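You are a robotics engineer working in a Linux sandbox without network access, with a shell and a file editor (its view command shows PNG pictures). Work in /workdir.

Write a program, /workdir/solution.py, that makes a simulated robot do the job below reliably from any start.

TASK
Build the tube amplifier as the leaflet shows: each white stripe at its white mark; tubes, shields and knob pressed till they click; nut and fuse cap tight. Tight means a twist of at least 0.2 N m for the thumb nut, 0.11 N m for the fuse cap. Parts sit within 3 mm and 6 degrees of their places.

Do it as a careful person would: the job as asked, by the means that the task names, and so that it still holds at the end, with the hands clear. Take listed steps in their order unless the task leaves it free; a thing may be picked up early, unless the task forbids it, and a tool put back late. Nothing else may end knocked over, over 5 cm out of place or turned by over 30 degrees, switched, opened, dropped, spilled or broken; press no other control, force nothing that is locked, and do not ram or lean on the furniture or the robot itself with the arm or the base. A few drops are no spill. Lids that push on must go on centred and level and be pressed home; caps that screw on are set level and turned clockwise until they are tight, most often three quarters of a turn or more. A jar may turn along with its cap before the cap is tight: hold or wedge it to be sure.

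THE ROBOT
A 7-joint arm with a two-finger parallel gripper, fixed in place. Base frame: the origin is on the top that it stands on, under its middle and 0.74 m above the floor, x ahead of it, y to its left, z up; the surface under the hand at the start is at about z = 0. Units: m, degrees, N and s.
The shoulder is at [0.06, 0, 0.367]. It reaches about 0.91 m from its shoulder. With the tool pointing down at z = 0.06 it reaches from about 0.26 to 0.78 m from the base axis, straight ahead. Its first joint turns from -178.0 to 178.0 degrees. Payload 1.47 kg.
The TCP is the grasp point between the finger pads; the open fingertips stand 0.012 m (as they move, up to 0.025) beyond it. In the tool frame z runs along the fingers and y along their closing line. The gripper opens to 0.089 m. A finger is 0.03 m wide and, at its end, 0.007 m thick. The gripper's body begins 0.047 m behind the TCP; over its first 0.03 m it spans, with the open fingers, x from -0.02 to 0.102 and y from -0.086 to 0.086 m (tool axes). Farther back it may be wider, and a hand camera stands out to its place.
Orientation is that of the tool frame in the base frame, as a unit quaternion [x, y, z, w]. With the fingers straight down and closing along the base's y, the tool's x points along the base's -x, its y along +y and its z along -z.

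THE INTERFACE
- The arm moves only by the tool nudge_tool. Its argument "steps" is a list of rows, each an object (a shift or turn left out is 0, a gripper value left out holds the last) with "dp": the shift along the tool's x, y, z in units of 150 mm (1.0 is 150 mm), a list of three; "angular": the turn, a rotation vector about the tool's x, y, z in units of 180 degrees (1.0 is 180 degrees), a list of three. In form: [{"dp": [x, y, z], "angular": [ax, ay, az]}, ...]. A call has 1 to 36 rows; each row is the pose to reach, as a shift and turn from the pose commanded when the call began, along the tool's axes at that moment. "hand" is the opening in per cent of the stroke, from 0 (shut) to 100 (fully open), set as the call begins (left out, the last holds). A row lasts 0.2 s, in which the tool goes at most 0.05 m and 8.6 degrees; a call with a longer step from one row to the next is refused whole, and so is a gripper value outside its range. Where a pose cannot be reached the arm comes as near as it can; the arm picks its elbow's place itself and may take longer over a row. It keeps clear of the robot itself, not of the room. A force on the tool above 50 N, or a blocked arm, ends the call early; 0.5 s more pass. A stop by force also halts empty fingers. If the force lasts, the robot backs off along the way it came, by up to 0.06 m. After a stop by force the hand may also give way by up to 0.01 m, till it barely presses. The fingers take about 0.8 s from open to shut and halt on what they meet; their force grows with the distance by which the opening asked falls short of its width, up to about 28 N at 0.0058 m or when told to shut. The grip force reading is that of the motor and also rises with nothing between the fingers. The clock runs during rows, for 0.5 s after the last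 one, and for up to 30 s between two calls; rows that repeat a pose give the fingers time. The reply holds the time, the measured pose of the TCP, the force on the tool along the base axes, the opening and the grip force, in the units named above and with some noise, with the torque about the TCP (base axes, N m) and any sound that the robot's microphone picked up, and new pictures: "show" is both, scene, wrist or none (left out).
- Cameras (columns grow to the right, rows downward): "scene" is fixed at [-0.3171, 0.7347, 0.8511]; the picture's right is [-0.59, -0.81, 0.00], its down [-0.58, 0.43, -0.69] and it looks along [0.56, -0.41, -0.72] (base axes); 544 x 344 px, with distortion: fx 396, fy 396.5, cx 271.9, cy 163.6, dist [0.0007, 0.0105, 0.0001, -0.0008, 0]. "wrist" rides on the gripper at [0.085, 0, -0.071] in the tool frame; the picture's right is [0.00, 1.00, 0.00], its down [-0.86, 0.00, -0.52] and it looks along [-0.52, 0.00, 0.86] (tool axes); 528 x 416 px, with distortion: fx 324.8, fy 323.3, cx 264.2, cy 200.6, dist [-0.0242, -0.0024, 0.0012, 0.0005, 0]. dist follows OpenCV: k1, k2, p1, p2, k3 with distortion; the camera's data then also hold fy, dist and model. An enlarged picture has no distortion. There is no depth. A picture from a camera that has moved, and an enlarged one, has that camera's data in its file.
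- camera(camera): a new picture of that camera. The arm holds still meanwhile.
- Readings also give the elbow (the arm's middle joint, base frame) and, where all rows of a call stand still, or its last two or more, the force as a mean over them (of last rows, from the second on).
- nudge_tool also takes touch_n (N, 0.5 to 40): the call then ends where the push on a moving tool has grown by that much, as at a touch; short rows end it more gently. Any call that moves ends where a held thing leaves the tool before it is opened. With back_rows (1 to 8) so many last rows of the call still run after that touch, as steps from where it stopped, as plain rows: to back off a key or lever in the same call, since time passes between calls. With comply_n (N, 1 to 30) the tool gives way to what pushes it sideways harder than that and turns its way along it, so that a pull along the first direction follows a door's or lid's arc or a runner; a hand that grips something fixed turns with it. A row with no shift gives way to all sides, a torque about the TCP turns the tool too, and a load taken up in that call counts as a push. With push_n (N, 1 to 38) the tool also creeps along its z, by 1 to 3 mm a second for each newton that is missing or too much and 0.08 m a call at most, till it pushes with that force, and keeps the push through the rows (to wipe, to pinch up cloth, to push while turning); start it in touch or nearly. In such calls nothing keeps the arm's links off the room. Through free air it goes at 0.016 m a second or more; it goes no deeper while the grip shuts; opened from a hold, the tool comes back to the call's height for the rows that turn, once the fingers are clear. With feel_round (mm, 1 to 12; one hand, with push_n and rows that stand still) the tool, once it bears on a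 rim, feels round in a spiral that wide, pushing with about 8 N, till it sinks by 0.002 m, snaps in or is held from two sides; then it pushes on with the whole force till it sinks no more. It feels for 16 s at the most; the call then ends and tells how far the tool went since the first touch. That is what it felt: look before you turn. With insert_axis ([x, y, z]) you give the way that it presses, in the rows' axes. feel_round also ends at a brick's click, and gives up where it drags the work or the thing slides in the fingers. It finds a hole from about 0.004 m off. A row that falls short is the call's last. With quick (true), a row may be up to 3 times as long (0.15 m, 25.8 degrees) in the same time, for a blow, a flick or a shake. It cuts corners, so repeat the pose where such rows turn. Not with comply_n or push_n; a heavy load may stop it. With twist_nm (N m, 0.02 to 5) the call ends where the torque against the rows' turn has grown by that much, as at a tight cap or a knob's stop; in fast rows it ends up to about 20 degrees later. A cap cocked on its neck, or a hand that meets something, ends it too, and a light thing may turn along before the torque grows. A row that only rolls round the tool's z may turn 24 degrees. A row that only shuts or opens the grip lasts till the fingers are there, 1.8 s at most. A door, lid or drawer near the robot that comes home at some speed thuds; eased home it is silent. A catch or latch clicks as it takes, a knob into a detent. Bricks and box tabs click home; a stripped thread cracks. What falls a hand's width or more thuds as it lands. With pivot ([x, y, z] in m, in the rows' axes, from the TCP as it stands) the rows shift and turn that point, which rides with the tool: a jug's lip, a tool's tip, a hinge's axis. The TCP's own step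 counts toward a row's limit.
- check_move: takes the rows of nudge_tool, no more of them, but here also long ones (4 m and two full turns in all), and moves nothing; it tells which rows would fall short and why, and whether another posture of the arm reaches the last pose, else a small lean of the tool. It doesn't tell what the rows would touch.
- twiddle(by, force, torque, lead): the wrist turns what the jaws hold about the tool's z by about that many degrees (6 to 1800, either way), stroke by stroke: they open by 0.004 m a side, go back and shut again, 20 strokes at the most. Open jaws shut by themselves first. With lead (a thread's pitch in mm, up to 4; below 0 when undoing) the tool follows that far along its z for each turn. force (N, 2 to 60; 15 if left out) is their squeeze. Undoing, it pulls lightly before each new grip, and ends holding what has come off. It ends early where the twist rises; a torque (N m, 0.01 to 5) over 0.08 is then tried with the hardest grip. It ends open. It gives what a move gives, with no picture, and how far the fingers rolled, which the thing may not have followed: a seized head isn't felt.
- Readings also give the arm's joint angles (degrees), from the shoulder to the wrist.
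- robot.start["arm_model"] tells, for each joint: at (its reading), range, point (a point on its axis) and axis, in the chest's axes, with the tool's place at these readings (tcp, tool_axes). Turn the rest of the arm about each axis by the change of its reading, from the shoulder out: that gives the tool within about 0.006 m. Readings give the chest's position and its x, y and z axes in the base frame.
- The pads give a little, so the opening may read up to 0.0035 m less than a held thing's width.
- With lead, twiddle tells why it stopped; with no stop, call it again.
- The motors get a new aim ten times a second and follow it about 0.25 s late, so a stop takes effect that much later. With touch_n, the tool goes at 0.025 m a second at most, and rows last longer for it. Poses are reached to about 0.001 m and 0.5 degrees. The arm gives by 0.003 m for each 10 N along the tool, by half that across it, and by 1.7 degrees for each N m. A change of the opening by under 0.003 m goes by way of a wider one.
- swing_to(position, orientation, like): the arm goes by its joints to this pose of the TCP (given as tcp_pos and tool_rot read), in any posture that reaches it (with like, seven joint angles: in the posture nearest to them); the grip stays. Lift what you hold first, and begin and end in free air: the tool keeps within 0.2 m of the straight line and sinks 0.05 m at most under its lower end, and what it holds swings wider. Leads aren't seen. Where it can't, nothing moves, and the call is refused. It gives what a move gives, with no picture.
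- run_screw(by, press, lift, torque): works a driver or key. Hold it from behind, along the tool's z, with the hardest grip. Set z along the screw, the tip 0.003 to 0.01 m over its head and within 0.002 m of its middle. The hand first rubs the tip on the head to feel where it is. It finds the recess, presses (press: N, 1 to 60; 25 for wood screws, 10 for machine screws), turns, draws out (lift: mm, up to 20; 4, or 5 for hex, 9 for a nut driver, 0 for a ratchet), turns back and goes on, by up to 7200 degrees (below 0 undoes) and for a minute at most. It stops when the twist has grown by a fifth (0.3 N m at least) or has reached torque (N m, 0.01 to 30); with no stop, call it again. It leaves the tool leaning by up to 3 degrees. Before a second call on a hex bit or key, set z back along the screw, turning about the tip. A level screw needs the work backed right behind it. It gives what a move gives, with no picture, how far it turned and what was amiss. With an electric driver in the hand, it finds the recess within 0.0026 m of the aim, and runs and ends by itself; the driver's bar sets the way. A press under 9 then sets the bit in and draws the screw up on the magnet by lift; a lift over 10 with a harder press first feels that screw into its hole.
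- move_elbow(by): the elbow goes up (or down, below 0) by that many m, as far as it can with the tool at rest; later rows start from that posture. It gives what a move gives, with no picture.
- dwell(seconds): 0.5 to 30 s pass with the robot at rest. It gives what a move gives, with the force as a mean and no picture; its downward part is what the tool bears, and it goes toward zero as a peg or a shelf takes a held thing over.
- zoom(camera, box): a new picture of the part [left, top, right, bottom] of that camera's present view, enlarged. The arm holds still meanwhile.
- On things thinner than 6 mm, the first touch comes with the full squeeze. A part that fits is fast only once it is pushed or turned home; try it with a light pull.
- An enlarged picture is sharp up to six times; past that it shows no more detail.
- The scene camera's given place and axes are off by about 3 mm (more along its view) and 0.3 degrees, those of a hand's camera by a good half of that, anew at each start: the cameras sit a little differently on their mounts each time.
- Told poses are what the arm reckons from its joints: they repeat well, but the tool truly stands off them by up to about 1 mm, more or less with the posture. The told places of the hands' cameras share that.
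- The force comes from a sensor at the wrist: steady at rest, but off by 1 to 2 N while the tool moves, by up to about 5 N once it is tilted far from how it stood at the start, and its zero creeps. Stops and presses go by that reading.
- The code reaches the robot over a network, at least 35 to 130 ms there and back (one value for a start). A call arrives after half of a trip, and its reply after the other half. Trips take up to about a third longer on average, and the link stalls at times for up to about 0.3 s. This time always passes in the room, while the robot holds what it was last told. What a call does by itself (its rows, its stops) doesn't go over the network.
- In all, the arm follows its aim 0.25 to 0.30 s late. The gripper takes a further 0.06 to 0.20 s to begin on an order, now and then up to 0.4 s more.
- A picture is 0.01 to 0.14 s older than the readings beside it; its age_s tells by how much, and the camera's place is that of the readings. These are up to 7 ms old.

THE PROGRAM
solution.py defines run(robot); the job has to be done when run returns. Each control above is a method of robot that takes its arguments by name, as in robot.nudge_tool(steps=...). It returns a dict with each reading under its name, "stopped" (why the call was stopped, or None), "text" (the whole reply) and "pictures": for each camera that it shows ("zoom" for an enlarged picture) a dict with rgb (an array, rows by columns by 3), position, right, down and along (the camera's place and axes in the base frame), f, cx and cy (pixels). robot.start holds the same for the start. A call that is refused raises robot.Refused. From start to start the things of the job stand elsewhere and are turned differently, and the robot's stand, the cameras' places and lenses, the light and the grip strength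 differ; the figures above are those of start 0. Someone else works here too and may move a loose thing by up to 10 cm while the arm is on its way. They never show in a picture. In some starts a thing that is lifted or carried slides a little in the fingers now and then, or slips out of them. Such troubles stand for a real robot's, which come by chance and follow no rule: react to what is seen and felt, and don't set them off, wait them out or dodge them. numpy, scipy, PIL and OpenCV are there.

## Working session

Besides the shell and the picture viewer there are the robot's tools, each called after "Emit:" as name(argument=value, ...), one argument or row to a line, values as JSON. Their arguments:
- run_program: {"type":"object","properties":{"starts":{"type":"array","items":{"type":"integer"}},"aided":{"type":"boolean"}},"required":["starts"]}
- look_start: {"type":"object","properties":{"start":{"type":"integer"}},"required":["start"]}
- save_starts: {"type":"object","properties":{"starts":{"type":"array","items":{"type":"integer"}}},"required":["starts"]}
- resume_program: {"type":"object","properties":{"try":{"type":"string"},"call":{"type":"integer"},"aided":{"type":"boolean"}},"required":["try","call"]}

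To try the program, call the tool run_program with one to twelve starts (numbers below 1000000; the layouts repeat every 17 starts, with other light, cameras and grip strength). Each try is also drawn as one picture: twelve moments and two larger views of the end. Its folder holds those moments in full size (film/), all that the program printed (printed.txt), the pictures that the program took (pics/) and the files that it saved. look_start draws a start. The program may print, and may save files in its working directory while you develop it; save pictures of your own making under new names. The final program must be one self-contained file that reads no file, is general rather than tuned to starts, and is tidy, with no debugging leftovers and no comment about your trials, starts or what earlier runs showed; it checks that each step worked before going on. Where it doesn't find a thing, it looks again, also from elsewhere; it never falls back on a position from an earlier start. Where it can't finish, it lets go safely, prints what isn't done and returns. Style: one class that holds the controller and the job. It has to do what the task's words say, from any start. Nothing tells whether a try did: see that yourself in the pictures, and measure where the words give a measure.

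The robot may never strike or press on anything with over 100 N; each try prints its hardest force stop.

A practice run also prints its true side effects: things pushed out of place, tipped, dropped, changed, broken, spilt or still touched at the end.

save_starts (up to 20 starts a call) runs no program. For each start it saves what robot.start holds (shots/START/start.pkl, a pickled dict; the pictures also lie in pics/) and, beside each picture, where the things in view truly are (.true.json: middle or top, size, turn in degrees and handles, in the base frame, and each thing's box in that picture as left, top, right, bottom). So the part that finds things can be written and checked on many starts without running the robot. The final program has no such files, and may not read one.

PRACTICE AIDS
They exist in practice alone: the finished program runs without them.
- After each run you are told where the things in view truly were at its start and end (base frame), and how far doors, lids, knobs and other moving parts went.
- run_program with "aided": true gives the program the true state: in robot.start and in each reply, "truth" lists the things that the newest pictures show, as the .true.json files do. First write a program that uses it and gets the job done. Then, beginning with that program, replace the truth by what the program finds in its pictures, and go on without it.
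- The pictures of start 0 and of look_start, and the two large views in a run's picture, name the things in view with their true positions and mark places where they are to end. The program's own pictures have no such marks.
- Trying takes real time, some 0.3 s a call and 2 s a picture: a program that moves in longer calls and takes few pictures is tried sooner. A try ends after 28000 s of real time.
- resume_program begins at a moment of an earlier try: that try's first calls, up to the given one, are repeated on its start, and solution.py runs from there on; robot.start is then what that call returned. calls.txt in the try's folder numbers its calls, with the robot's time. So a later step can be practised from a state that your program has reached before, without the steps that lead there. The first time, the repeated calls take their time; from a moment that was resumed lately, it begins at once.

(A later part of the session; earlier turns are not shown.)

```bash
cd /workdir && sed -n 421,600p src/b_vision.py
```

```text
def settle(thing, views):
    """The thing as the views show it, shifted and turned a little on what it rests on."""
    form = SHAPES[thing.kind]
    turning = 0 if form.is_round and abs(thing.frame[2, 2]) > .99 else 2
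    frames, scores = refine(form, thing.frame[None], views, [.002, .002, 0, 0, 0, turning],
                            (.002, .001, .0005))
    return changed(thing, frame=frames[0], scores=scores[:, 0])


def find_pose(part, views):
    """How a fallen part rests close to where it was seen. Its marks tell its top from its foot."""
    def worth(thing):
        if part.kind not in MARKS:
            return thing.scores[0]
        rolls = turn('z', np.arange(0, 120 if part.kind == 'shield' else 1, 4.))
        marks = match(MARKS[part.kind], thing.frame @ rolls, views, .0005)[0].max()
        hidden = thing.frame[2, 2] * (-1 if part.kind == 'cover' else 1) > .7
        return thing.scores[0] + (marks if part.kind == 'fuse' else marks - .25 * (not hidden))

    height = PARTS[part.kind].height
    ticks = np.arange(-.6 * height - .014, .6 * height + .015, .004)
    places = [(*(middle(part)[:2] + (x, y)), part.floor) for x in ticks for y in ticks]
    frames = [thing.frame for pose in poses_of(part.kind, False)
              for thing in detect(part.kind, pose, np.array(places), views, 4)] + [part.frame]
    if part.kind in MARKS:
        frames += [frame @ shift(z=height) @ turn('x', 180) for frame in frames
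                   if part.kind != 'fuse' or not is_upright(frame)]
    return max((settle(changed(part, frame=frame), views) for frame in frames), key=worth)


def find_grip(kind, tool, grip, view):
    """How a part sits between the pads, as it may have slid from `grip`, and its edge score."""
    ticks = np.linspace(-.008, .008, 33)
    x, z, pitch = map(np.ravel, np.meshgrid(ticks, ticks, np.linspace(-8, 8, 11)))
    grips = shift(x, 0, z) @ turn('y', pitch) @ grip
    edges, _ = match(SHAPES[kind], tool @ grips, [view], .0005)
    best = np.argmax(edges - 10 * np.hypot(x, z) - .00035 * np.abs(pitch) / PARTS[kind].height)
    return grips[best], edges[best]


def find_stripe(thing, views):
    """The turn about its axis that brings the thing's x to its white stripe, and the contrast."""
    yaws = np.arange(360.)
    outward = turn('z', yaws)[:, None, :3, 0]
    if thing.kind == 'knob':
        places, normals = outward * np.linspace(.008, .013, 6)[:, None] + .018 * UP, UP
    else:
        places, normals = outward * .0156 + np.linspace(.017, .029, 6)[:, None] * UP, outward
    places, normals = apply(thing.frame, places), normals @ thing.frame[:3, :3].T
    total, weight = 0, .3
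    for view in views:
        light = sample(view.tone[..., 2], project(view, places)[0])
        light = np.mean([np.roll(light, step, 0) for step in range(-4, 5)], 0)
        facing = dot(unit(view.frame[:3, 3] - places), normals)
        facing = np.clip(facing - .1, 0, 1) * sees(view, places)
        facing = np.minimum(np.roll(facing, 14, 0), np.roll(facing, -14, 0))
        beside = np.maximum(np.roll(light, 17, 0), np.roll(light, -17, 0))
        total, weight = total + (facing * (light - beside)).sum(1), weight + facing.sum(1)
    contrast = np.roll(total / weight, 180 - np.argmax(total / weight))
    peak = np.maximum(contrast - contrast.max() / 2, 0)[165:196]
    yaw = np.argmax(total / weight) + np.average(np.arange(-15, 16), weights=peak + 1e-9)
    return wrap(yaw), contrast.max()


def best_fit(form, frames, views, grain):
    """The best of many frames for a large thing that stands on the table, and its edge score."""
    frames = frames.reshape(-1, 4, 4)
    edges, colours = match(form, frames, views, grain)
    frames, scores = refine(form, frames[np.argsort(-edges - .1 * colours)[:12]], views,
                            [grain, grain, 0, 0, 0, 1.5], (grain, grain / 2, .002))
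    return frames[scores[0].argmax()], scores[0].max()


def find_chassis(views):
    """Search all round the robot for sockets, and fit the chassis to them."""
    ticks = np.arange(-.6, .6, .005)
    places = np.array([(x, y, 0) for x in ticks for y in ticks if .1 < np.hypot(x, y) < .6])
    sockets = np.array([thing.frame for thing in detect('socket', 'standing', places, views, 24)])
    mounts = np.array(PARTS['tall tube'].mounts + PARTS['short tube'].mounts)
    poses = turn('z', np.arange(0, 360, 3.))[:, None] @ shift(*-mounts.T)
    return best_fit(SHAPES['chassis'], sockets[:, None, None] @ poses, views, .004)


def follow_chassis(chassis, form, views):
    """Where the chassis stands now, close to where it stood or else farther off, and the score."""
    (frame,), ((score,), _) = refine(form, chassis[None], views, [.002, .002, 0, 0, 0, 1],
                                     (.002, .001, .0005))
    if score > .35:
        return frame, score
    ticks = np.arange(-.1, .101, .007)
    places = shift(*np.meshgrid(ticks, ticks))[..., None, :, :]
    return best_fit(form, chassis @ places @ turn('z', np.arange(-24, 25, 3)), views, .004)


def find_leaflet(views, table):
    ticks = np.arange(-.2, .2, .01)
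    places = shift(*np.meshgrid(ticks, .25 + ticks / 2))[..., None, :, :]
    return best_fit(SHAPES['leaflet'], table @ places @ turn('z', np.arange(-12, 13, 2)), views, .008)


def camera_correction(views, chassis):
    """How the hand camera truly sits on its mount, from views of the chassis at rest.

    Returns that as a frame in the camera's told axes, and the frame of the chassis.
    """
    rows = [np.c_[np.zeros((6, 2)), np.diag([1 / .003] * 3 + [1 / .003] * 3), np.zeros(6)]]
    spot, yaws = shift(-.05, 0, .06), []
    for view in views:
        if not sees(view, apply(chassis @ spot, [(-.04, 0, 0), (.04, 0, 0), (0, .04, 0)])).all():
            continue
        (frame,), (edges, _) = refine(SHAPES['chassis'], chassis[None], [view],
                                      [.004, .004, .002, 0, 0, 1], (.003, .0015, .0007, .0004))
        if edges > .5:
            seen, axes = (view.into @ frame @ spot)[:3, 3], view.into[:3, :3]
            weight = (np.eye(3) - .75 * np.outer(unit(seen), unit(seen))) / (.001 * seen[2])
            rows.append(weight @ np.c_[axes[:, :2], -np.eye(3), np.cross(np.eye(3), seen),
                                       axes @ ((frame - chassis) @ spot)[:3, 3]])
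            yaws.append(heading((inverse(chassis) @ frame)[:3, 0]))
    if len(yaws) < 3:
        raise RuntimeError('the chassis is not seen well enough')
    rows = np.vstack(rows)
    fit = np.linalg.lstsq(rows[:, :-1], rows[:, -1], rcond=None)[0]
    return (shift(*fit[2:5]) @ spin(fit[5:]),
            shift(*fit[:2]) @ chassis @ spot @ turn('z', np.median(yaws)) @ inverse(spot))


def wood_colour(view, table):
    """The colour that the camera gives to the table top."""
    ticks = np.arange(-.45, .45, .01)
    places = apply(table, [(x, y / 2, 0) for x in ticks for y in ticks])
    colours = sample(view.tone, project(view, places[sees(view, places)])[0])[:, :2]
    return np.median(colours[colours[:, 1] <= np.median(colours[:, 1])], 0)


def blocked(points, eye, solids):
    """Which points are hidden from the eye."""
    steps = np.geomspace(.002, .3, 36)[:, None, None]
    way = eye - points
    rays = points + np.minimum(steps, length(way)[:, None] - .03) * unit(way)
    hidden = np.zeros(len(points), bool)
    for solid in solids:
        hidden |= (distance(rays, solid) < -.0005).any(0)
    return hidden


def find_table(views, chassis):
    """The frame of the table top, which carries the chassis near its middle."""
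    step = .005
    ticks = np.arange(-120, 121) * step
    grid = np.stack([*np.meshgrid(ticks, ticks), np.zeros((len(ticks),) * 2)], -1)
    warmth = [blur(np.exp(view.tone[..., 2]) * (view.tone[..., 0] - 2 * view.tone[..., 1]), 1)
              for view in views]
    best = (-np.inf, None)
    for yaw in range(-36, 37):
        frame, profiles = chassis @ turn('z', yaw), np.zeros((2, len(ticks) - 4))
        for view, image in zip(views, warmth):
            top = sample(image, project(view, apply(frame, grid))[0], np.nan)
            for profile, part in zip(profiles, (top, top.T)):
                profile += np.nan_to_num(part[:, :-4] - part[:, 4:]).clip(-30, 30).sum(0)
        score, middle = 0, []
        for profile, size in zip(profiles, TABLE):
            span = round(size / step)
            centres = ticks[2:-2 - span] + size / 2
            fit = np.where(np.abs(centres) < .1, profile[span:] - profile[:-span], -np.inf)
            score += fit.max()
            middle.append(centres[fit.argmax()])
        best = max(best, (score, frame @ shift(*middle)), key=lambda entry: entry[0])
    return best[1]
```

```bash
cd /workdir && sed -n 1,480p src/c_builder.py
```

```text
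# ---------------------------------------------------------------- the controller and the job

class AmplifierBuilder:
    """Holds what is known of the table, drives the arm and works through the leaflet."""

    def __init__(self, robot):
        self.robot = robot
        self.chassis = self.table = self.leaflet = None
        self.loose, self.fitted, self.mistaken, self.out_of_reach = [], [], [], []
        self.held = self.plan = self.grip = None
        self.clicked, self.tidy = False, True
        self.read(robot.start)
        picture = robot.start['pictures']['wrist']
        self.camera, self.wood = inverse(self.tool) @ told_frame(picture), WOOD
        self.lens = make_view(picture, self.camera, WOOD)

    # ------------------------------------------------------------ the arm

    def read(self, reply):
        self.reply = reply
        self.tool = shift(*reply['tcp_pos'])
        self.tool[:3, :3] = Rotation.from_quat(reply['tool_rot']).as_matrix()
        self.clicked |= any(text.startswith('heard') and 'snap' in text
                            for text in reply['text'].splitlines())
        if self.held and reply['opening'] < .3 * PARTS[self.held.kind].width:
            self.forget(self.held)
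            self.held, self.tidy = None, False
            raise RuntimeError('it slipped out of the fingers')

    @staticmethod
    def rows(origin, frames):
        return [{'dp': (step[:3, 3] / .15).tolist(),
                 'angular': (rotation_vector(step) / np.pi).tolist()}
                for step in inverse(origin) @ frames]

    @staticmethod
    def pace(path, stride, angle):
        """Frames along the path that lie at most a stride and an angle apart."""
        steps = inverse(path[:-1]) @ path[1:]
        effort = np.maximum(length(steps[:, :3, 3]) / stride,
                            np.degrees(length(rotation_vector(steps))) / angle) + 1e-9
        total = np.r_[0, np.cumsum(effort)]
        places = np.interp(np.linspace(0, total[-1], int(total[-1]) + 2)[1:], total,
                           np.arange(len(path)))
        index = np.minimum(places.astype(int), len(steps) - 1)
        share = (places - index)[:, None]
        return (path[index] @ shift(*(share * steps[index, :3, 3]).T)
                @ spin(share * rotation_vector(steps[index])))

    def follow(self, path, stride=.04, angle=8, **options):
        """Move along a path that begins at the tool. Returns why it stopped, or None."""
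        frames, origin = self.pace(np.asarray(path), stride, angle), path[0]
        for batch in np.array_split(frames, (len(frames) + 35) // 36):
            self.read(self.robot.nudge_tool(steps=self.rows(origin, batch), **options))
            origin = batch[-1]
            if self.reply['stopped']:
                return self.reply['stopped']
        return None

    def move(self, goal, stride=.03, **options):
        return self.follow([self.tool, goal], stride, **options)

    def fingers(self, opening):
        if opening > 0:
            self.held = None
        self.read(self.robot.nudge_tool(steps=[{}], hand=percent(opening)))

    def ask(self, frames):
        """What the arm says about going through these frames from where it is."""
        try:
            return self.robot.check_move(steps=self.rows(self.tool, frames))['text']
        except self.robot.Refused:
            return ''

    def can_follow(self, path):
        frames = self.pace(np.array([self.tool, *path]), .02, 8)
        chosen = np.linspace(0, len(frames) - 1, min(len(frames), 36)).round().astype(int)
        return 'would fall short' not in self.ask(frames[chosen])

    def has_posture(self, tool):
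        answer = self.ask(tool[None])
        return 'would fall short' not in answer or 'another posture of the arm reaches' in answer

    def require_reach(self, tool):
        if not self.can_follow([tool]):
            self.out_of_reach.append(tool)
            raise RuntimeError('the arm does not reach there')

    def swing(self, tool, joints):
        """Go by the joints, which also brings the elbow back up. Returns False if refused."""
        try:
            self.read(self.robot.swing_to(
                position=tool[:3, 3].tolist(), like=joints.tolist(),
                orientation=Rotation.from_matrix(tool[:3, :3]).as_quat().tolist()))
        except self.robot.Refused:
            return False
        if self.reply['stopped']:
            raise RuntimeError('the arm met something')
        return True

    def route(self, start, goal, spheres, carried=None):
        """The safest short way: up, a swing of the joints, and down. None where there is none."""
        solids = self.surroundings(carried, margin=.035)
        for _ in range(5):
            ends = risk(np.array([start, goal]), spheres, solids, 12).max()
            if np.isfinite(ends):
                break
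            spheres = spheres - [0, 0, 0, .005]
        ends = min(ends, 40)
        best = Record(cost=np.inf)
        for rise, pull, level in itertools.product((0, .04, .08, .13, .2), (0, .5, 1), (1, 0)):
            effort = 5 * rise + .6 * pull + .1 * (1 - level)
            if effort >= best.cost:
                continue
            tops = []
            for end in (start, goal):
                outward = (end[:3, 3] - SHOULDER) * [1, 1, 0]
                lift = rise + level * (max(start[2, 3], goal[2, 3]) - end[2, 3])
                tops.append(moved(end, lift * UP + pull * (.38 * unit(outward) - outward)))
            joints = np.linspace(*map(joints_for, tops), 41)
            across = np.array([tops[0], *forward(joints[1:-1]), tops[1]])
            path = np.vstack([line(start, tops[0], 10), across, line(tops[1], goal, 10)])
            away = length(path[:, :3, 3] - start[:3, 3]) > .02
            away |= length(path[:, :3, 0] - start[:3, 0]) > .2
            wide = np.abs(joints[0] - joints[-1]).max() > 30
            clear = pole_gap(*arm_posture(across)[1]).min() > .015
            cost = (effort + 2 * (wide and joints[:, 3].max() > 164)
                    + max(risk(path, spheres, solids, 12)[away].max(initial=0) - ends, 0))
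            if cost < best.cost:
                best = Record(cost=cost, across=across, joints=joints, wide=wide, clear=clear)
        return best if np.isfinite(best.cost) else None

    def travel(self, goal, opening=None):
        """Go to a frame in free air, with the fingers set to `opening` on the way."""
        spheres = self.spheres() if opening is None else np.vstack([self.spheres(),
                                                                    hand_spheres(opening)])
        way = self.route(self.tool, goal, spheres, self.held)
        if way is None:
            raise RuntimeError('the way is not free')
        options = {} if opening is None else {'hand': percent(opening)}
        rest = list(way.across)
        if way.clear and (way.wide or abs(self.reply['joint angles'][2]) > 30):
            if options or apart(self.tool, rest[0]) > .005:
                self.move(rest[0], .04, **options)
                options = {}
            chord = line(rest[0], rest[-1], 41)
            for stage in (20, 40) if length((way.across - chord)[:, :3, 3]).max() > .15 else (40,):
                if self.swing(way.across[stage], way.joints[stage]):
                    rest = list(way.across[stage + 1:])
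        if rest or apart(self.tool, goal) > .005:
            self.follow([self.tool, *rest, goal], **options)
        if apart(self.tool, goal) > .015:
            self.out_of_reach.append(goal)
            raise RuntimeError('the arm did not get there')

    # ------------------------------------------------------------ the surroundings

    def surroundings(self, *without, margin=0.):
        """Everything that the arm has to keep clear of, by at least `margin` if it can."""
        solids = STAND + [solid_of(thing) for thing in self.loose + self.fitted
                          if not any(thing is other for other in without)]
        solids += [prism(self.table, *TABLE, -.1, 0, margin=.002),
                   prism(self.table @ shift(x=TABLE[0] / 2 + .51), 1, 3, -1, 2, margin=.025),
                   prism(self.table @ shift(y=TABLE[1] / 2 + .51), 3, 1, -1, 2, margin=.025)]
        solids += chassis_solids(self.chassis) + mount_solids(self.chassis)
        if self.leaflet is not None:
            card = self.leaflet @ shift(y=-.094) @ turn('x', -28)
            solids += [prism(card @ shift(y=.01), .42, .02, 0, .3, margin=.02),
                       prism(self.leaflet, .42, .19, 0, .004, margin=.004)]
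        return [changed(solid, margin=max(solid.margin, margin)) for solid in solids]

    def covers(self, point):
        """The solids that can hide a thing whose middle is at this point."""
        return [solid for solid in self.surroundings() if distance(point[None], solid)[0] > 0]

    def spheres(self):
        """The hand as it is now, with what it holds."""
        if self.held:
            return laden_spheres(PARTS[self.held.kind], self.grip)
        return hand_spheres(self.reply['opening'])

    # ------------------------------------------------------------ looking

    def picture(self, point=None, size=None):
        """The hand camera's view: whole, or enlarged to show `size` round a point."""
        if point is None:
            picture = self.robot.camera(camera='wrist')['pictures']['wrist']
        else:
            lens = self.lens
            pixel, depth = project(lens, apply(inverse(self.tool), [point]))
            half = lens.size / 2 * np.clip(size / depth * lens.focal[0] / lens.size[1], 1 / 6, .99)
            centre = np.clip(pixel[0], half + .1, lens.size - half - .1)
            box = np.r_[centre - half, centre + half].tolist()
            picture = self.robot.zoom(camera='wrist', box=box)['pictures']['zoom']
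        view = make_view(picture, self.tool @ self.camera, self.wood)
        if not self.held:
            mask_hand(view, self.tool, self.reply['opening'])
        return view

    def scene_picture(self):
        picture = self.robot.camera(camera='scene')['pictures']['scene']
        return make_view(picture, told_frame(picture), WOOD)

    def close_up(self, part):
        """An enlarged view of the part, without what other things hide."""
        spec = PARTS[part.kind]
        view = self.picture(middle(part), .7 * np.hypot(spec.height, span(spec)) + .045)
        return mask_solids(view, self.covers(middle(part)))

    def look_at(self, point, reach, slants=(22, 32), side=None, spread=40):
        """Bring the hand camera to a free place from which it sees the point.

        The camera stands `reach` away, toward the heading `side` where one is given.
        """
        yaw, slant, lean = map(np.ravel, np.meshgrid(np.arange(0, 360, 15.), slants,
                                                     (-25, -12, 0, 12, 25, 40)))
        outward = turn('z', heading(point - SHOULDER))
        tools = outward @ turn('y', -lean) @ inverse(outward) @ turn('z', yaw) @ turn('x', 180)
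        eyes = point + reach * (turn('z', yaw) @ turn('y', slant))[:, :3, 2]
        tools = moved(tools, eyes - (tools @ self.camera)[:, :3, 3])
        seen = apply(inverse(tools @ self.camera), [point])[:, 0]
        off_axis = np.degrees(np.arccos(unit(seen)[:, 2]))
        cost = risk(tools, hand_spheres(LOOKING), self.surroundings(margin=.03))
        cost += (off_axis / 20) ** 2 + (lean / 40) ** 2
        cost += np.degrees(length(rotation_vector(inverse(self.tool) @ tools))) / 120
        cost[(off_axis > 26) | (seen[:, 1] > .3 * seen[:, 2])] = np.inf
        if side is not None:
            cost += 3 * (wrap(yaw - side) / spread) ** 2
        covers, attempts = self.covers(point), 0
        for index in np.argsort(cost)[:min(np.isfinite(cost).sum(), 60)]:
            if blocked(point[None], eyes[index], covers)[0] or self.is_banned(tools[index]):
                continue
            try:
                self.travel(tools[index], LOOKING)
                return True
            except RuntimeError:
                attempts += 1
                if attempts == 4:
                    break
        return False

    def sweep(self, places, reach):
        """Views from above that together show each of the places twice, as far as that can be."""
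        cells = np.unique(np.round(places / .04), axis=0) * .04 + .02 * UP
        gaps, views, wanted = length(cells[:, None] - cells), [], np.full(len(cells), 2.)
        while wanted.sum() > .04 * len(cells) and len(views) < min(3 + len(cells) / 20, 14):
            worth = (gaps < .4 * reach) @ wanted / (1 + length(cells - self.tool[:3, 3]))
            aim = np.argmax(worth * (wanted > 0))
            side = None if wanted[aim] > 1 else heading(self.tool[:3, 0]) + 90
            if self.look_at(cells[aim], reach, (8, 16, 24, 36), side, 120):
                views.append(self.picture())
                wanted -= sees(mask_solids(views[-1], self.surroundings()), cells)
            wanted = np.maximum(wanted - .5 * (gaps[aim] < .07), 0)
        return views

    # ------------------------------------------------------------ finding things

    def survey(self):
        """Find the chassis, the table and the leaflet, true up the hand camera, and take stock."""
        views = [self.scene_picture()]
        self.move(moved(self.tool, (.4 - self.tool[2, 3]) * UP), .04)
        self.chassis, score = find_chassis(views)
        if score < .4:
            self.chassis, score = find_chassis([self.scene_picture(), self.picture()])
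        home = turn('z', heading(self.chassis[:3, 3] - SHOULDER)) @ shift(.36, 0, .4)
        home = moved(home @ turn('x', 180), SHOULDER * [1, 1, 0])
        if not self.swing(home, joints_for(home)):
            self.move(home)
        views += [self.scene_picture(), self.picture()]
        self.chassis, score = follow_chassis(self.chassis, SHAPES['chassis'], views[2:])
        if score < .4:
            self.chassis, score = find_chassis(views[1:])
        self.table = find_table(views, self.chassis)
        self.wood = wood_colour(views[2], self.table)
        self.leaflet, _ = find_leaflet(views[1:], self.table)
        close = self.chassis_views()
        places = self.resting_places()
        robot = apply(inverse(self.table), [SHOULDER])[0]
        ahead = apply(inverse(self.table), places)[:, 1] > robot[1] - .08
        places = places[ahead & (places[:, 2] < .005)]
        views = self.sweep(places, .36)
        correction, self.chassis = camera_correction(close + views, self.chassis)
        self.camera = self.camera @ correction
        views = [changed(view, frame=view.frame @ correction, into=inverse(view.frame @ correction))
                 for view in views]
        self.take_stock(views, places, .65)

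    def chassis_views(self):
        """Close views of the deck from three sides."""
        spot, views = apply(self.chassis, [(-.05, 0, .063)])[0], []
        for side in (-110, 0, 110):
            if self.look_at(spot, .21, (25,), heading(spot - SHOULDER) + side):
                views += [self.picture(spot, .16), self.picture()]
        return views

    def check_chassis(self, views):
        """Note where the views show the chassis. Returns how far that lies from where it was."""
        solids = STAND + chassis_solids(self.chassis)[1:] + [solid_of(part) for part in self.fitted]
        if self.held:
            solids.append(solid_of(changed(self.held, frame=self.tool @ self.grip)))
        form = chassis_shape([part.mount for part in self.fitted])
        before = self.chassis
        frame, score = follow_chassis(before, form, [mask_solids(view, solids) for view in views])
        print('chassis', round(score, 2), (inverse(before) @ frame)[:2, 3] * 1000, round(heading((inverse(before) @ frame)[:3, 0]), 2))
        if score > .45:
            for part in self.fitted:
                part.frame = frame @ inverse(before) @ part.frame
            self.chassis = frame
        return apart(before, self.chassis)

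    def resting_places(self, centre=SHOULDER, radius=.8):
        """A fine grid of the places round a centre on which something can lie within reach."""
        x, y = np.meshgrid(*(np.arange(-size / 2 + .012, size / 2 - .01, .004) for size in TABLE))
        places = apply(self.table, np.c_[x.ravel(), y.ravel(), 0 * x.ravel()])
        places = places[(length((places - centre)[:, :2]) < radius)
                        & (length((places - SHOULDER)[:, :2]) < .8)
                        & (distance(places + .08 * UP, UNDER_STAND) > 0)]
        x, y, _ = np.abs(apply(inverse(self.leaflet) , places) - [0, .2, 0]).T
        places = places[(x > .21) | (y > .29)]
        racks = [solid_of(thing) for thing in self.loose if thing.kind in RACKS]
        for solid in racks + chassis_solids(self.chassis)[:1]:
            places[distance(places + .005 * UP, solid) < 0, 2] = 2 * solid.half[2]
        return places

    def missing(self):
        """The kinds of which not all things are known."""
        known = [thing.kind for thing in self.loose + self.fitted]
        return [kind for kind, spec in THINGS.items()
                if known.count(kind) < (len(spec.mounts) if kind in PARTS else 1)]

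    def forget(self, thing):
        self.loose = [other for other in self.loose if other is not thing]

    def holes(self, kind):
        """The places in the known racks where a part of this kind can stand."""
        return np.array([apply(rack.frame, [(*hole, spec.floor)])[0] for name, spec in RACKS.items()
                         for rack in self.loose if rack.kind == name and kind in spec.kinds
                         for hole in spec.holes]).reshape(-1, 3)

    def has_room(self, thing):
        """Whether the thing can be there without running into what is known already."""
        spec = THINGS[thing.kind]
        core = apply(thing.frame, np.outer([.5, .7, .85] if is_upright(thing.frame) else
                                           [.2, .4, .6, .8], spec.height * UP))
        room = min(distance(core, solid).min() for solid in self.surroundings())
        return room > min(spec.width, spec.height) / 4

    def take_stock(self, views, places, least):
        """Add the missing things that the views show with at least this likeness."""
        def worth(thing):
            doubted = sum(other.kind == thing.kind and apart(other.frame, thing.frame) < .008
                          for other in self.mistaken)
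            return likeness(thing) - .2 * doubted

        for group in (RACKS, PARTS):
            masked, found = [mask_solids(view, self.surroundings()) for view in views], []
            for kind in [kind for kind in self.missing() if kind in group]:
                for pose in poses_of(kind, self.tidy):
                    found += [changed(thing, fallen=not self.tidy)
                              for thing in detect(kind, pose, places, masked, 8)]
                if len(self.holes(kind)):
                    found += detect(kind, 'standing', self.holes(kind), masked, 4)
            for thing in sorted(found, key=worth, reverse=True):
                if thing.kind in self.missing() and worth(thing) > least and self.has_room(thing):
                    self.loose.append(thing)
            del masked

    def search(self, centre):
        """Look round a place, and ever farther from it, until all things are known again."""
        for radius, reach, least in ((.13, .28, .75), (.3, .33, .7), (1.5, .36, .58)):
            self.tidy &= radius < 1
            places = self.resting_places(centre, radius)
            views = self.sweep(places, reach) if len(places) else []
            for thing in self.loose:
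                masked = [mask_solids(view, self.surroundings(thing)) for view in views]
                top = middle(thing) + THINGS[thing.kind].height / 3 * UP
                if (length((top - centre)[:2]) < radius and any(sees(view, [top])[0] for view in masked)
                        and likeness(settle(thing, masked)) < .7):
                    self.forget(thing)
            if views:
                self.take_stock(views, self.resting_places(centre, radius + .03), least)
            print('search', radius, len(views), self.missing())
            if not self.missing():
                return

    def measure(self, part):
        """Find the part's frame from several sides. Returns whether it is there."""
        views, side = [], None
        for _ in range(5):
            tube = 'tube' in part.kind and is_upright(part.frame)
            slants = (35, 45) if tube or part.fallen and part.kind == 'cover' else (22, 32)
            if self.look_at(middle(part), .22 if tube else .19, slants, side):
                views.append(self.close_up(part))
            side = heading(self.tool[:3, 0]) + (120 if part.fallen else 130)
            if len(views) < (3 if part.fallen else 2):
                continue
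            fit = find_pose(part, views) if part.fallen else settle(part, views)
            print('inspect', part.kind, fit.scores, round(likeness(fit), 2), (fit.frame - part.frame)[:3, 3] * 1000, fit.frame[:3, 2].round(2))
            if likeness(fit) < .5:
                return False
            part.frame = fit.frame
            if not (hasattr(PARTS[part.kind], 'mark') and is_upright(part.frame)):
                return True
            yaw, contrast = find_stripe(part, views)
            print('stripe', round(yaw + heading(part.frame[:3, 0]), 1), round(contrast, 2))
            if contrast > .45:
                part.frame = part.frame @ turn('z', yaw)
                return True
        return False

    def doubt(self, part):
        """The part is not where it seemed to be."""
        self.forget(part)
        self.mistaken.append(part)

    def inspect(self, part):
        """Measure the part from close by. Where it is not there, search and return False."""
        if self.measure(part):
            return True
        self.doubt(part)
        self.search(middle(part))
        return False

    def locate(self, kind):
        """A loose part of this kind, measured from close by."""
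        def priority(part):
            on_deck = distance(middle(part)[None] * [1, 1, 0], chassis_solids(self.chassis)[0])[0] < .02
            return on_deck, is_upright(part.frame)

        for _ in range(4):
            if not any(thing.kind == kind for thing in self.loose):
                self.search(self.tool[:3, 3])
            part = max((thing for thing in self.loose if thing.kind == kind), key=priority, default=None)
            if part is None:
                break
            if self.inspect(part):
                return part
        raise RuntimeError('it is nowhere to be seen')

    def check_place(self, part):
        """From over the part: note where it is, and return whether it has stayed there."""
        fit = settle(part, [self.close_up(part)])
        print('place', part.kind, fit.scores, (fit.frame - part.frame)[:3, 3] * 1000)
        if fit.scores[0] < .15 or apart(fit.frame, part.frame) > .005:
            return False
        part.frame = fit.frame
        return True

    def check_grip(self):
        """Note how the held part sits between the pads."""
        part, spec = self.held, PARTS[self.held.kind]
        view = self.picture(apply(self.tool @ self.grip, [spec.height / 2 * UP])[0],
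                            .8 * spec.height + .04)
        before = self.grip
        self.grip, score = find_grip(part.kind, self.tool, self.grip, view)
        print('grip', part.kind, round(score, 2), (self.grip - before)[:3, 3] * 1000, np.degrees(rotation_vector(self.grip @ inverse(before))))
        if hasattr(spec, 'mark'):
            yaw, contrast = find_stripe(changed(part, frame=self.tool @ self.grip), [view])
            print('grip stripe', round(yaw, 1), round(contrast, 2))
            if contrast > .5 and abs(yaw) < 25:
                self.grip = self.grip @ turn('z', yaw)

    def check_seat(self, part):
        spec = PARTS[part.kind]
        front = heading(-self.chassis[:3, 1])
        if not self.look_at(middle(part), .2, (25, 35, 45), front if 'tube' in part.kind else None):
            print('NO SEAT VIEW')
            return
        self.check_chassis([self.picture()])
        view = self.close_up(part)
        target = mount_frame(self.chassis, spec, part.mount)
        frames, scores = refine(SHAPES[part.kind], target[None], [view], [0, 0, .002, 0, 0, 0], (.002, .001, .0005))
        print('seat', part.kind, scores[:, 0], round((frames[0] - target)[2, 3] * 1000, 1), find_stripe(changed(part, frame=frames[0]), [view]) if hasattr(spec, 'mark') else '')

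    # ------------------------------------------------------------ planning grasps

    def is_banned(self, tool):
        return any(length(moved(tool, (other - tool)[2, 3] * UP)[:3] - other[:3]).max() < .25
```

```bash
cd /workdir && sed -n 481,950p src/c_builder.py
```

```text
                   and length((tool - other)[:2, 3]) < .02 for other in self.out_of_reach)

    def taking_costs(self, part, solids):
        spec = PARTS[part.kind]
        yaws, grasps, costs = grasp_options(spec, part.frame, part.floor)
        return yaws, grasps, station_risk(part.frame @ grasps, spec, solids, costs=costs)

    def plans(self, part, targets, mounting, sequels):
        """Ways to take the part to one of the target frames, the best first.

        `sequels` tells what it costs to go on from each of the targets.
        """
        spec, solids = PARTS[part.kind], self.surroundings(part)
        yaws, grasps, taking = self.taking_costs(part, solids)
        first = taking.argmin(0)
        grasps = turn('z', yaws[:, None] - yaws[first]) @ grasps[first, np.arange(len(first))]
        if abs(part.frame[2, 2]) < .7 or not mounting and is_upright(targets[0]):
            taking = np.where(yaws[:, None] == yaws[first], taking, np.inf)
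        tools, hand = targets[0] @ grasps, hand_spheres(spec.width + PLAY)
        useful = (tools[..., 2, 2] < .02) & (np.abs(tools[..., 2, 1]) < .3)
        useful &= (apply(tools, hand[:, :3])[..., 2] - hand[:, 3]).min(-1) > .002
        order = np.argsort(np.where(useful.any(0), taking.min(0), np.inf))
        styles = order[np.unique(grasps[0, order, 2, :3].round(2) + 2, True, axis=0)[1]]
        grasps, taking, useful = grasps[:, styles], taking[:, styles], useful[:, styles]
        repeat = spec.repeat if mounting else 0
        rise = spec.mouth - spec.home + .06 if mounting else HOVER
        useful &= np.isfinite(taking if repeat == 360 else taking.min(0))
        placing = np.array([station_risk(target @ grasps, spec, solids, rise, np.where(useful, 0, np.inf))
                            + sequel for target, sequel in zip(targets, sequels)])
        if mounting and hasattr(spec, 'tight'):
            placing += stroke_cost(placing[0])
        fits = (yaws[:, None] - yaws) % (repeat or 10) == 0
        costs = np.where(fits[..., None], taking[:, None] + placing[:, None], np.inf)
        while np.isfinite(costs.min()):
            which, first, second, style = np.unravel_index(costs.argmin(), costs.shape)
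            yield Record(grasp=grasps[first, style], rise=rise, cost=costs.min(), mounting=mounting,
                         turn=turn('z', yaws[second] - yaws[first]), target=targets[which])
            alike = [np.abs(wrap(yaws - yaws[index])) < 25 for index in (first, second)]
            costs[which, alike[0][:, None] & alike[1], style] = np.inf

    def choose(self, part, targets, limit=np.inf, mounting=False, sequels=itertools.repeat(0)):
        """The best plan that the arm can follow from where it is, or None."""
        spec = PARTS[part.kind]
        for plan in itertools.islice(self.plans(part, targets, mounting, sequels), 25):
            if plan.cost > limit:
                break
            take, place = part.frame @ plan.grasp, plan.target @ plan.turn @ plan.grasp
            over = take @ shift(z=-HOVER), moved(place, plan.rise * UP)
            if (not self.is_banned(take) and not self.is_banned(place)
                    and self.route(self.tool, over[0], hand_spheres(span(spec) + PLAY))
                    and self.route(moved(take, HOVER * UP), over[1],
                                   laden_spheres(spec, inverse(plan.grasp)), part)
                    and self.has_posture(take) and self.has_posture(place)):
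                return plan
        return None

    def free_spots(self, part, count):
        """Roomy places on the table, where the hand can also lean to either side."""
        ticks, solids = np.arange(-.4, .41, .04), self.surroundings(part)
        spots = apply(self.table, [[x, .8 * y, 0] for x in ticks for y in ticks])
        room = np.min([distance(spots + height * UP, solid) for solid in solids
                       if solid.margin > .002 for height in (.003, .08)], 0)
        tools = (shift(*(spots + .04 * UP).T) @ turn('z', heading(spots - SHOULDER) + 90))[:, None]
        tools = tools @ turn('z', [0, 0, 180, 180]) @ turn('y', [140, 220] * 2)
        leaning = risk(tools, hand_spheres(LOOKING), solids).reshape(-1, 2, 2).min(1).clip(max=20)
        radius = length((spots - SHOULDER)[:, :2])
        worth = np.minimum(room, .11) - np.maximum(np.abs(radius - .42) - .1, 0) / 2
        worth = np.where(worth > .045, worth - .004 * leaning.sum(1) + 1, worth)
        chosen = []
        while len(chosen) < count and (worth.max() > .5 or not chosen):
            chosen.append(spots[worth.argmax()])
            worth[length(spots - chosen[-1]) < .09] = -1
        return chosen

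    # ------------------------------------------------------------ taking and putting down

    def take(self, part, plan):
        """Pick the part up. Returns False, with an empty hand, where it has moved meanwhile."""
        spec = PARTS[part.kind]
        width = span(spec, plan.grasp)
        self.travel(part.frame @ plan.grasp @ shift(z=-HOVER), width + PLAY)
        if not self.check_place(part):
            return False
        take = part.frame @ plan.grasp
        overlap = spec.height - spec.tips if is_upright(part.frame) else max(width, spec.height / 2)
        if not self.grasp(take, width, overlap, part.kind == 'fuse' and not is_upright(part.frame)):
            self.doubt(part)
            raise RuntimeError('the fingers did not close on it')
        self.held, self.plan, self.grip = part, plan, inverse(self.tool) @ part.frame
        self.grip[1, 3] -= apply(self.grip, [inverse(self.grip)[:3, 3] * UP])[0, 1]
        self.lift(part)
        return True

    def lift(self, part):
        """Raise the held part: a little up, aside where something is overhead, and on up."""
        paths, costs, up = [], [], way_out(self.tool)
        for first, aside, angle in itertools.product((.02, .003), (0, .015, .025, .035),
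                                                     range(0, 360, 30)):
            step = aside * turn('z', angle)[:3, 0]
            paths.append([first * up, *(step + np.linspace(first, HOVER, 6)[:, None] * up)])
            costs.append(600 * aside + 10 * (first < .02))
        paths = moved(self.tool, np.array(paths))
        solids = [solid for solid in self.surroundings(part)
                  if distance((self.tool @ self.grip)[None, :3, 3] + .003 * UP, solid)[0] > 0]
        path = paths[np.argmin(risk(paths, self.spheres(), solids, 12).clip(max=50).sum(1) + costs)]
        self.follow([self.tool, *path[:3]], .008)
        self.move(path[-1])

    def grasp(self, tool, width, overlap, flat=False):
        """Come down round a thing and shut the fingers. Returns whether they hold it.

        A flat thing is taken with the fingertips just over what it lies on.
        """
        self.require_reach(tool)
        self.move(tool @ shift(z=-overlap - .015))
        if self.move(tool, .005, touch_n=5) and apart(self.tool, tool) > .003:
            raise RuntimeError('the fingers met something')
        if flat:
            self.move(moved(self.tool, -.004 * UP), .001, touch_n=3)
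            self.move(moved(self.tool, .0006 * UP))
        self.fingers(0)
        if max(width - .0055, .002) < self.reply['opening'] < width + .003:
            return True
        self.fingers(width + PLAY)
        self.move(tool @ shift(z=-HOVER), .02)
        return False

    def let_go(self):
        """Open the fingers and draw them up and away."""
        self.fingers(self.reply['opening'] + PLAY)
        self.move(moved(self.tool, .07 * way_out(self.tool)), .02)

    def standing_places(self, part):
        """Where the part can be stood: a tall tube topples unless it stands in the holder."""
        if part.kind != 'tall tube':
            return [shift(*spot) for spot in self.free_spots(part, 5)]
        others = [solid_of(thing) for thing in self.loose if thing.kind in PARTS and thing is not part]
        return [shift(*hole) for hole in self.holes(part.kind)
                if all(distance(hole[None] + .02 * UP, solid)[0] > .02 for solid in others)]

    def lying_places(self, part):
        """Where the part can be laid, and what it then costs to stand it up."""
        solids, rest = self.surroundings(part), resting_frames(part.kind, 'lying')[0]
        rest = moved(rest, middle(changed(part, frame=rest)) * [-1, -1, 0])
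        frames = [shift(*spot) @ turn('z', heading(spot - SHOULDER) + angle) @ rest
                  for spot in self.free_spots(part, 4) for angle in (-110, -70, 70, 110, 180)]
        sequels = []
        for frame in frames:
            _, grasps, costs = grasp_options(PARTS[part.kind], frame)
            costs[(grasps[..., 2, 2] > -.5) | (np.abs((frame @ grasps)[..., 2, 1]) > .1)] = np.inf
            costs[costs > costs.min() + 1] = np.inf
            sequels.append(station_risk(frame @ grasps, PARTS[part.kind], solids, costs=costs).min())
        return moved(np.array(frames), (.007 if part.fallen else 0) * UP), np.array(sequels) - min(*sequels, 9)

    def put_down(self, target, floor):
        """Set the held part down at this frame, on a flat place or in a hole of its rack."""
        part = self.held
        rack = next((RACKS[thing.kind] for thing in self.loose if thing.kind in RACKS
                     and distance(target[None, :3, 3] + .002 * UP, solid_of(thing))[0] < 0), None)
        self.travel(moved(target, HOVER * UP) @ inverse(self.grip))
        self.check_grip()
        if rack:
            self.insert(target, rack.height - rack.floor, .005)
        else:
            rest = target @ inverse(self.grip)
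            self.require_reach(rest)
            self.move(moved(rest, .016 * UP))
            self.move(moved(rest, .005 * UP))
            self.move(moved(self.tool, -.017 * UP), .0015, touch_n=2.5)
        part.frame = moved(self.tool @ self.grip, -self.height_over(target) * UP)
        part.floor = floor
        self.let_go()

    def put_back(self):
        """Set the held part down as it was taken: on its old place, or else on a free spot."""
        part = self.held
        under = np.r_[middle(part)[:2], part.floor]
        for spot in [under, *self.free_spots(part, 3)]:
            try:
                return self.put_down(moved(part.frame, spot - under), spot[2])
            except RuntimeError:
                if not self.held:
                    raise
                self.rise()
        raise RuntimeError('it cannot be put down')

    def set_aside(self, part, limit=np.inf):
        """Stand the part on a free spot, or else lay it there in a handier way."""
        stood = self.standing_places(part)
        plan = stood and self.choose(part, stood, limit)
        if not plan and not is_upright(part.frame):
            laid, sequels = self.lying_places(part)
            plan = self.choose(part, laid, limit, sequels=sequels)
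        if plan and self.take(part, plan):
            self.put_down(plan.target @ plan.turn, plan.target[2, 3] * is_upright(plan.target))
        return bool(plan)

    def make_room(self, part):
        """Set aside the neighbour that is most in the way. Returns whether there was one."""
        def cost_without(thing):
            return self.taking_costs(part, self.surroundings(part, thing))[2].min()

        near = [thing for thing in self.loose if thing is not part and thing.kind in PARTS
                and length(middle(thing) - middle(part)) < .13]
        worst = min(near, key=cost_without, default=None)
        if worst is None or not cost_without(worst) + 3 < cost_without(None):
            return False
        return not self.inspect(worst) or self.set_aside(worst)

    def draw_clear(self, part):
        """Press on the part with shut fingers and draw it away from what it rests against.

        Returns whether that could be done.
        """
        spec, solids, stroke = PARTS[part.kind], self.surroundings(part), .028
        under = np.r_[middle(part)[:2], part.floor - .003]
        ways, outline = turn('z', np.arange(0, 360, 15.)), apply(part.frame, hull(spec))
        steps = np.array([0, .25, 1])[:, None, None] * stroke * ways[:, :3, 0]
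        room, support = np.full((3, len(ways)), .04), False
        for solid in solids:
            if distance(under[None], solid)[0] < 0:
                support |= distance(under + 1.5 * steps[2], solid) < 0
            else:
                room = np.minimum(room, distance(outline + steps[:, :, None], solid).min(-1))
        gain = np.where(support & (room[1] > room[0] - .001), room[2] - room[0], 0)
        rolls = abs(part.frame[2, 2]) < .7 and not hasattr(spec, 'depth')
        yaws, aheads = map(np.ravel, np.meshgrid(*(((0, 180), (-.005, 0)) if rolls else
                                                   ((0, 90, 180, 270), (0, .005, .01)))))
        tools = (shift(*under[:2], outline[:, 2].max() + fingertip(0)) @ ways[:, None] @ shift(aheads)
                 @ turn('z', yaws) @ turn('x', 180))
        ends = moved(tools, steps[2][:, None])
        costs = risk(np.array([tools, ends, moved(tools, .04 * UP)]), hand_spheres(0), solids).max(0)
        costs += 300 * aheads + np.where(gain > .008, -600 * gain, np.inf)[:, None]
        best = np.unravel_index(costs.argmin(), costs.shape)
        print('drag', costs.min(), room[:, best[0]], yaws[best[1]], aheads[best[1]])
        if not np.isfinite(costs[best]):
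            return False
        self.travel(moved(tools[best], HOVER * UP), 0)
        self.require_reach(tools[best])
        self.move(moved(tools[best], .008 * UP))
        self.move(moved(tools[best], -.008 * UP), .002, touch_n=3)
        self.move(moved(self.tool, steps[2, best[0]]), .003, push_n=5)
        self.move(moved(self.tool, HOVER * UP), .02)
        part.frame, part.fallen = moved(part.frame, steps[2, best[0]] / 2), True
        return True

    # ------------------------------------------------------------ mounting

    def height_over(self, target):
        """How far the held part's foot is above the target."""
        return (self.tool @ self.grip)[2, 3] - target[2, 3]

    def insert(self, target, mouth, slack, clicks=False):
        """Lower the held part to within `slack` of the target, feeling for the opening at `mouth`."""
        home = target @ inverse(self.grip)
        self.require_reach(home)
        self.move(moved(home, (mouth + .016) * UP))
        self.move(moved(home, (mouth + .007) * UP))
        self.clicked = False
        self.follow([self.tool, moved(home, (mouth + .002) * UP), moved(home, -.002 * UP)],
                    .002 if mouth < .03 else .004, touch_n=4)
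        for push in (8, 12, 16, None):
            print('height', self.held.kind, round(self.height_over(target) * 1000, 1), self.clicked, (self.tool @ self.grip - target)[:2, 3] @ self.chassis[:2, :2] * 1000)
            if self.height_over(target) < slack and (self.clicked or not clicks):
                return
            if push:
                self.read(self.robot.nudge_tool(steps=[{}] * 3, push_n=push, feel_round=3,
                                                insert_axis=(-UP @ self.tool[:3, :3]).tolist()))
        raise RuntimeError('it does not go in')

    def free_turn(self, part, axis, depth, sense):
        """How far the hand can go round the axis from where it is, down to `depth` lower."""
        yaws = sense * np.arange(0, 361, 5.)
        tools = axis @ turn('z', yaws) @ inverse(axis) @ self.tool
        costs = risk(np.array([tools, moved(tools, -depth * UP)]),
                     hand_spheres(PARTS[part.kind].width + .008), self.surroundings(part)).max(0)
        last = np.argmax(np.r_[costs[1:] > max(5, costs[0] + 1), True])
        while last > 2 and not self.can_follow(moved(tools[:last + 1], -depth * UP)):
            last -= 2
        return yaws[last]

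    def roll(self, pivot, degrees, **options):
        """Turn the hand about the upright line through a point that rides with the tool."""
        angles = np.linspace(0, degrees, int(abs(degrees) / 8.4) + 2)[1:]
        steps = [{'angular': (UP @ self.tool[:3, :3] * angle / 180).tolist()} for angle in angles]
        self.read(self.robot.nudge_tool(steps=steps, pivot=pivot.tolist(), **options))
        return self.reply['stopped']

    def resists_a_pull(self):
        before = self.reply['contact_force'][2]
        self.move(moved(self.tool, .002 * UP))
        pull = before - self.reply['contact_force'][2]
        self.move(moved(self.tool, -.001 * UP))
        return pull > 3

    def is_tight(self, pivot, torque):
        """Whether the held nut or cap resists a little more turning with this torque."""
        for _ in range(3):
            self.roll(pivot, -1.5)
            lever = apply(self.tool, [pivot])[0] - self.tool[:3, 3]
            twist = abs(self.reply['moment'][2] - np.cross(lever, self.reply['contact_force'])[2])
            print('twist', round(twist, 3), self.reply['moment'])
            if twist > 1.1 * torque + .02:
                return True
        return False

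    def screw(self, part, target):
        """Turn the held nut or cap clockwise, stroke by stroke, until it is tight."""
        spec = PARTS[part.kind]
        axis, depth = shift(*(self.tool @ self.grip)[:2, 3]), max(self.height_over(target), .001)
        hand = inverse(axis) @ self.tool
        pivot = apply(inverse(hand), [hand[2, 3] * UP])[0]
        ahead, behind = (self.free_turn(part, axis, depth, sense) for sense in (-1, 1))
        start, turned, share = 0., 0., np.linspace(0, 1, 60)
        while turned < 360 * (depth / spec.pitch + 3):
            stroke = min(start - ahead, 290)
            stopped = self.roll(pivot, -stroke, comply_n=2, twist_nm=1.2 * spec.tight + .03)
            now = heading((self.tool @ inverse(hand))[:3, 0])
            stroke = (start - now + 10) % 360 - 10
            if stopped and self.is_tight(pivot, spec.tight):
                print('tight after', round(turned + stroke))
                return
            if not turned and not self.resists_a_pull():
                raise RuntimeError('it does not catch the thread')
            turned += stroke
            centre = apply(self.tool, [pivot])[0]
            axis = moved(axis, .3 * (centre - axis[:3, 3]) * [1, 1, 0])
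            print('stroke', round(start), round(stroke), 'turned', round(turned))
            self.fingers(spec.width + .008)
            angles = start - stroke + share * (behind - start + stroke)
            lower = shift(z=-min(turned / 360 * spec.pitch, depth))
            self.follow([self.tool, *(axis @ lower @ turn('z', angles[1:]) @ hand)],
                        angle=20, quick=True)
            start = behind
            self.fingers(0)
            if abs(self.reply['opening'] - spec.width) > .004:
                raise RuntimeError('it has come off its thread')
        raise RuntimeError('it does not get tight')

    def fetch(self, kind, mount):
        """Get a part into the hand, in a grip with which it can be mounted."""
        part = None
        for limit in (15, 15, 15, 22, 22, 22, 40, 40, np.inf, np.inf, np.inf):
            part = part or self.locate(kind)
            if is_upright(part.frame):
                plan = self.choose(part, [mount_frame(self.chassis, PARTS[kind], mount)], limit, True)
                if plan and self.take(part, plan):
                    return
                shifted = plan or self.make_room(part) or self.set_aside(part, limit)
            else:
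                shifted = self.set_aside(part, limit) or self.make_room(part)
            if shifted or limit > 15 and self.draw_clear(part):
                part = None
        if part and part.fallen:
            self.doubt(part)
        raise RuntimeError('there is no way to take it')

    def mount(self, mount):
        """Bring the held part to its mount and press or screw it home."""
        part, spec, plan = self.held, PARTS[self.held.kind], self.plan
        target = mount_frame(self.chassis, spec, mount) @ plan.turn
        self.travel(moved(target, plan.rise * UP) @ inverse(self.grip))
        self.check_grip()
        if self.check_chassis([self.picture()]) > .006:
            raise RuntimeError('the chassis has moved')
        target = mount_frame(self.chassis, spec, mount) @ plan.turn
        self.insert(target, spec.mouth - spec.home, getattr(spec, 'slack', .0025),
                    hasattr(spec, 'clicks'))
        if hasattr(spec, 'tight'):
            self.screw(part, target)
        self.let_go()
        self.forget(part)
        self.fitted.append(changed(part, frame=target, mount=mount))
        self.check_seat(self.fitted[-1])

    def fit(self, kind, mount):
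        """Do one step of the leaflet. Returns whether it is done."""
        trouble = None
        for attempt in range(6):
            try:
                if trouble:
                    self.recover(keep=attempt % 2 == 1)
                if not self.held:
                    self.fetch(kind, mount)
                self.mount(mount)
                return True
            except RuntimeError as error:
                trouble = error
                print(f'{kind}: {trouble}')
        return False

    def draw_chassis_out(self):
        """Where the stand leaves the hand no room, draw the chassis a little away from it."""
        def swung(angle):
            return self.chassis @ shift(-.125) @ turn('z', angle) @ shift(.125)

        def in_the_way(angle):
            before, after = (chassis_solids(frame)[0] for frame in (self.chassis, swung(angle)))
            gaps = [[distance(middle(thing)[None], body)[0] for body in (before, after)]
                    for thing in self.loose]
            return [thing for thing, (first, last) in zip(self.loose, gaps)
                    if last < min(first - .003, .045 if thing.kind != 'holder' else .07)]

        angles = np.arange(0, 12, 2.2)
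        costs = [mounting_cost(swung(angle)) + .5 * angle + 5 * (angle > 0)
                 + 3 * len(in_the_way(angle)) for angle in angles]
        print('slide costs', np.round(costs, 1))
        angle = angles[np.argmin(costs)]
        if angle == 0:
            return
        for thing in in_the_way(angle):
            if thing.kind in PARTS and self.inspect(thing):
                self.set_aside(thing)
        frames = np.array([swung(share * angle) for share in (0, .5, 1)]) @ shift(*STUD)
        _, grasps, costs = grasp_options(TRANSFORMER, frames[0])
        solids = [solid for solid in self.surroundings() if not hasattr(solid, 'transformer')]
        costs = sum(station_risk(frame @ grasps, TRANSFORMER, solids, HOVER, costs)
                    for frame in frames)
        print('drag cost', costs.min())
        if not np.isfinite(costs.min()):
            return
        tools = frames @ grasps[np.unravel_index(costs.argmin(), costs.shape)]
        width = span(TRANSFORMER, inverse(tools[0]) @ frames[0])
        self.travel(moved(tools[0], HOVER * UP), width + PLAY)
        if not self.grasp(tools[0], width, .04):
            raise RuntimeError('the fingers did not close on the transformer')
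        self.follow([tools[0], *moved(tools, .003 * UP)], .003)
        self.move(moved(self.tool, (tools[-1] - self.tool)[2, 3] * UP))
        self.let_go()
        self.chassis = swung(angle)
        self.check_chassis(self.chassis_views())

    def rise(self):
        """Draw the hand straight up, clear of everything on the table."""
        self.move(moved(self.tool, max(.22 - self.tool[2, 3], .02) * UP), .02)

    def recover(self, keep=False):
        """After trouble: rise, put back what is held unless it is to be kept, and look round."""
        centre = self.tool[:3, 3]
        self.rise()
        if self.held and not (keep and self.plan.mounting):
            self.put_back()
        if not self.held:
            self.check_chassis(self.chassis_views()[1::2])
            self.search(centre)

    def build(self):
        self.survey()
        print('stock', *[f'{t.kind} {likeness(t):.2f}' for t in self.loose], self.missing())
        if self.missing():
            self.search(self.chassis[:3, 3])
        try:
            self.draw_chassis_out()
        except RuntimeError as trouble:
            print(f'chassis: {trouble}')
            self.recover()
        steps = [(kind, mount) for kind, spec in PARTS.items() for mount in spec.mounts]
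        while steps and self.fit(*steps[0]):
            steps.pop(0)
        self.move(moved(self.tool, max(.3 - self.tool[2, 3], .02) * UP), .02)
        print('Not done: ' + ', '.join(kind for kind, _ in steps) if steps else 'All done.')


def run(robot):
    AmplifierBuilder(robot).build()
```

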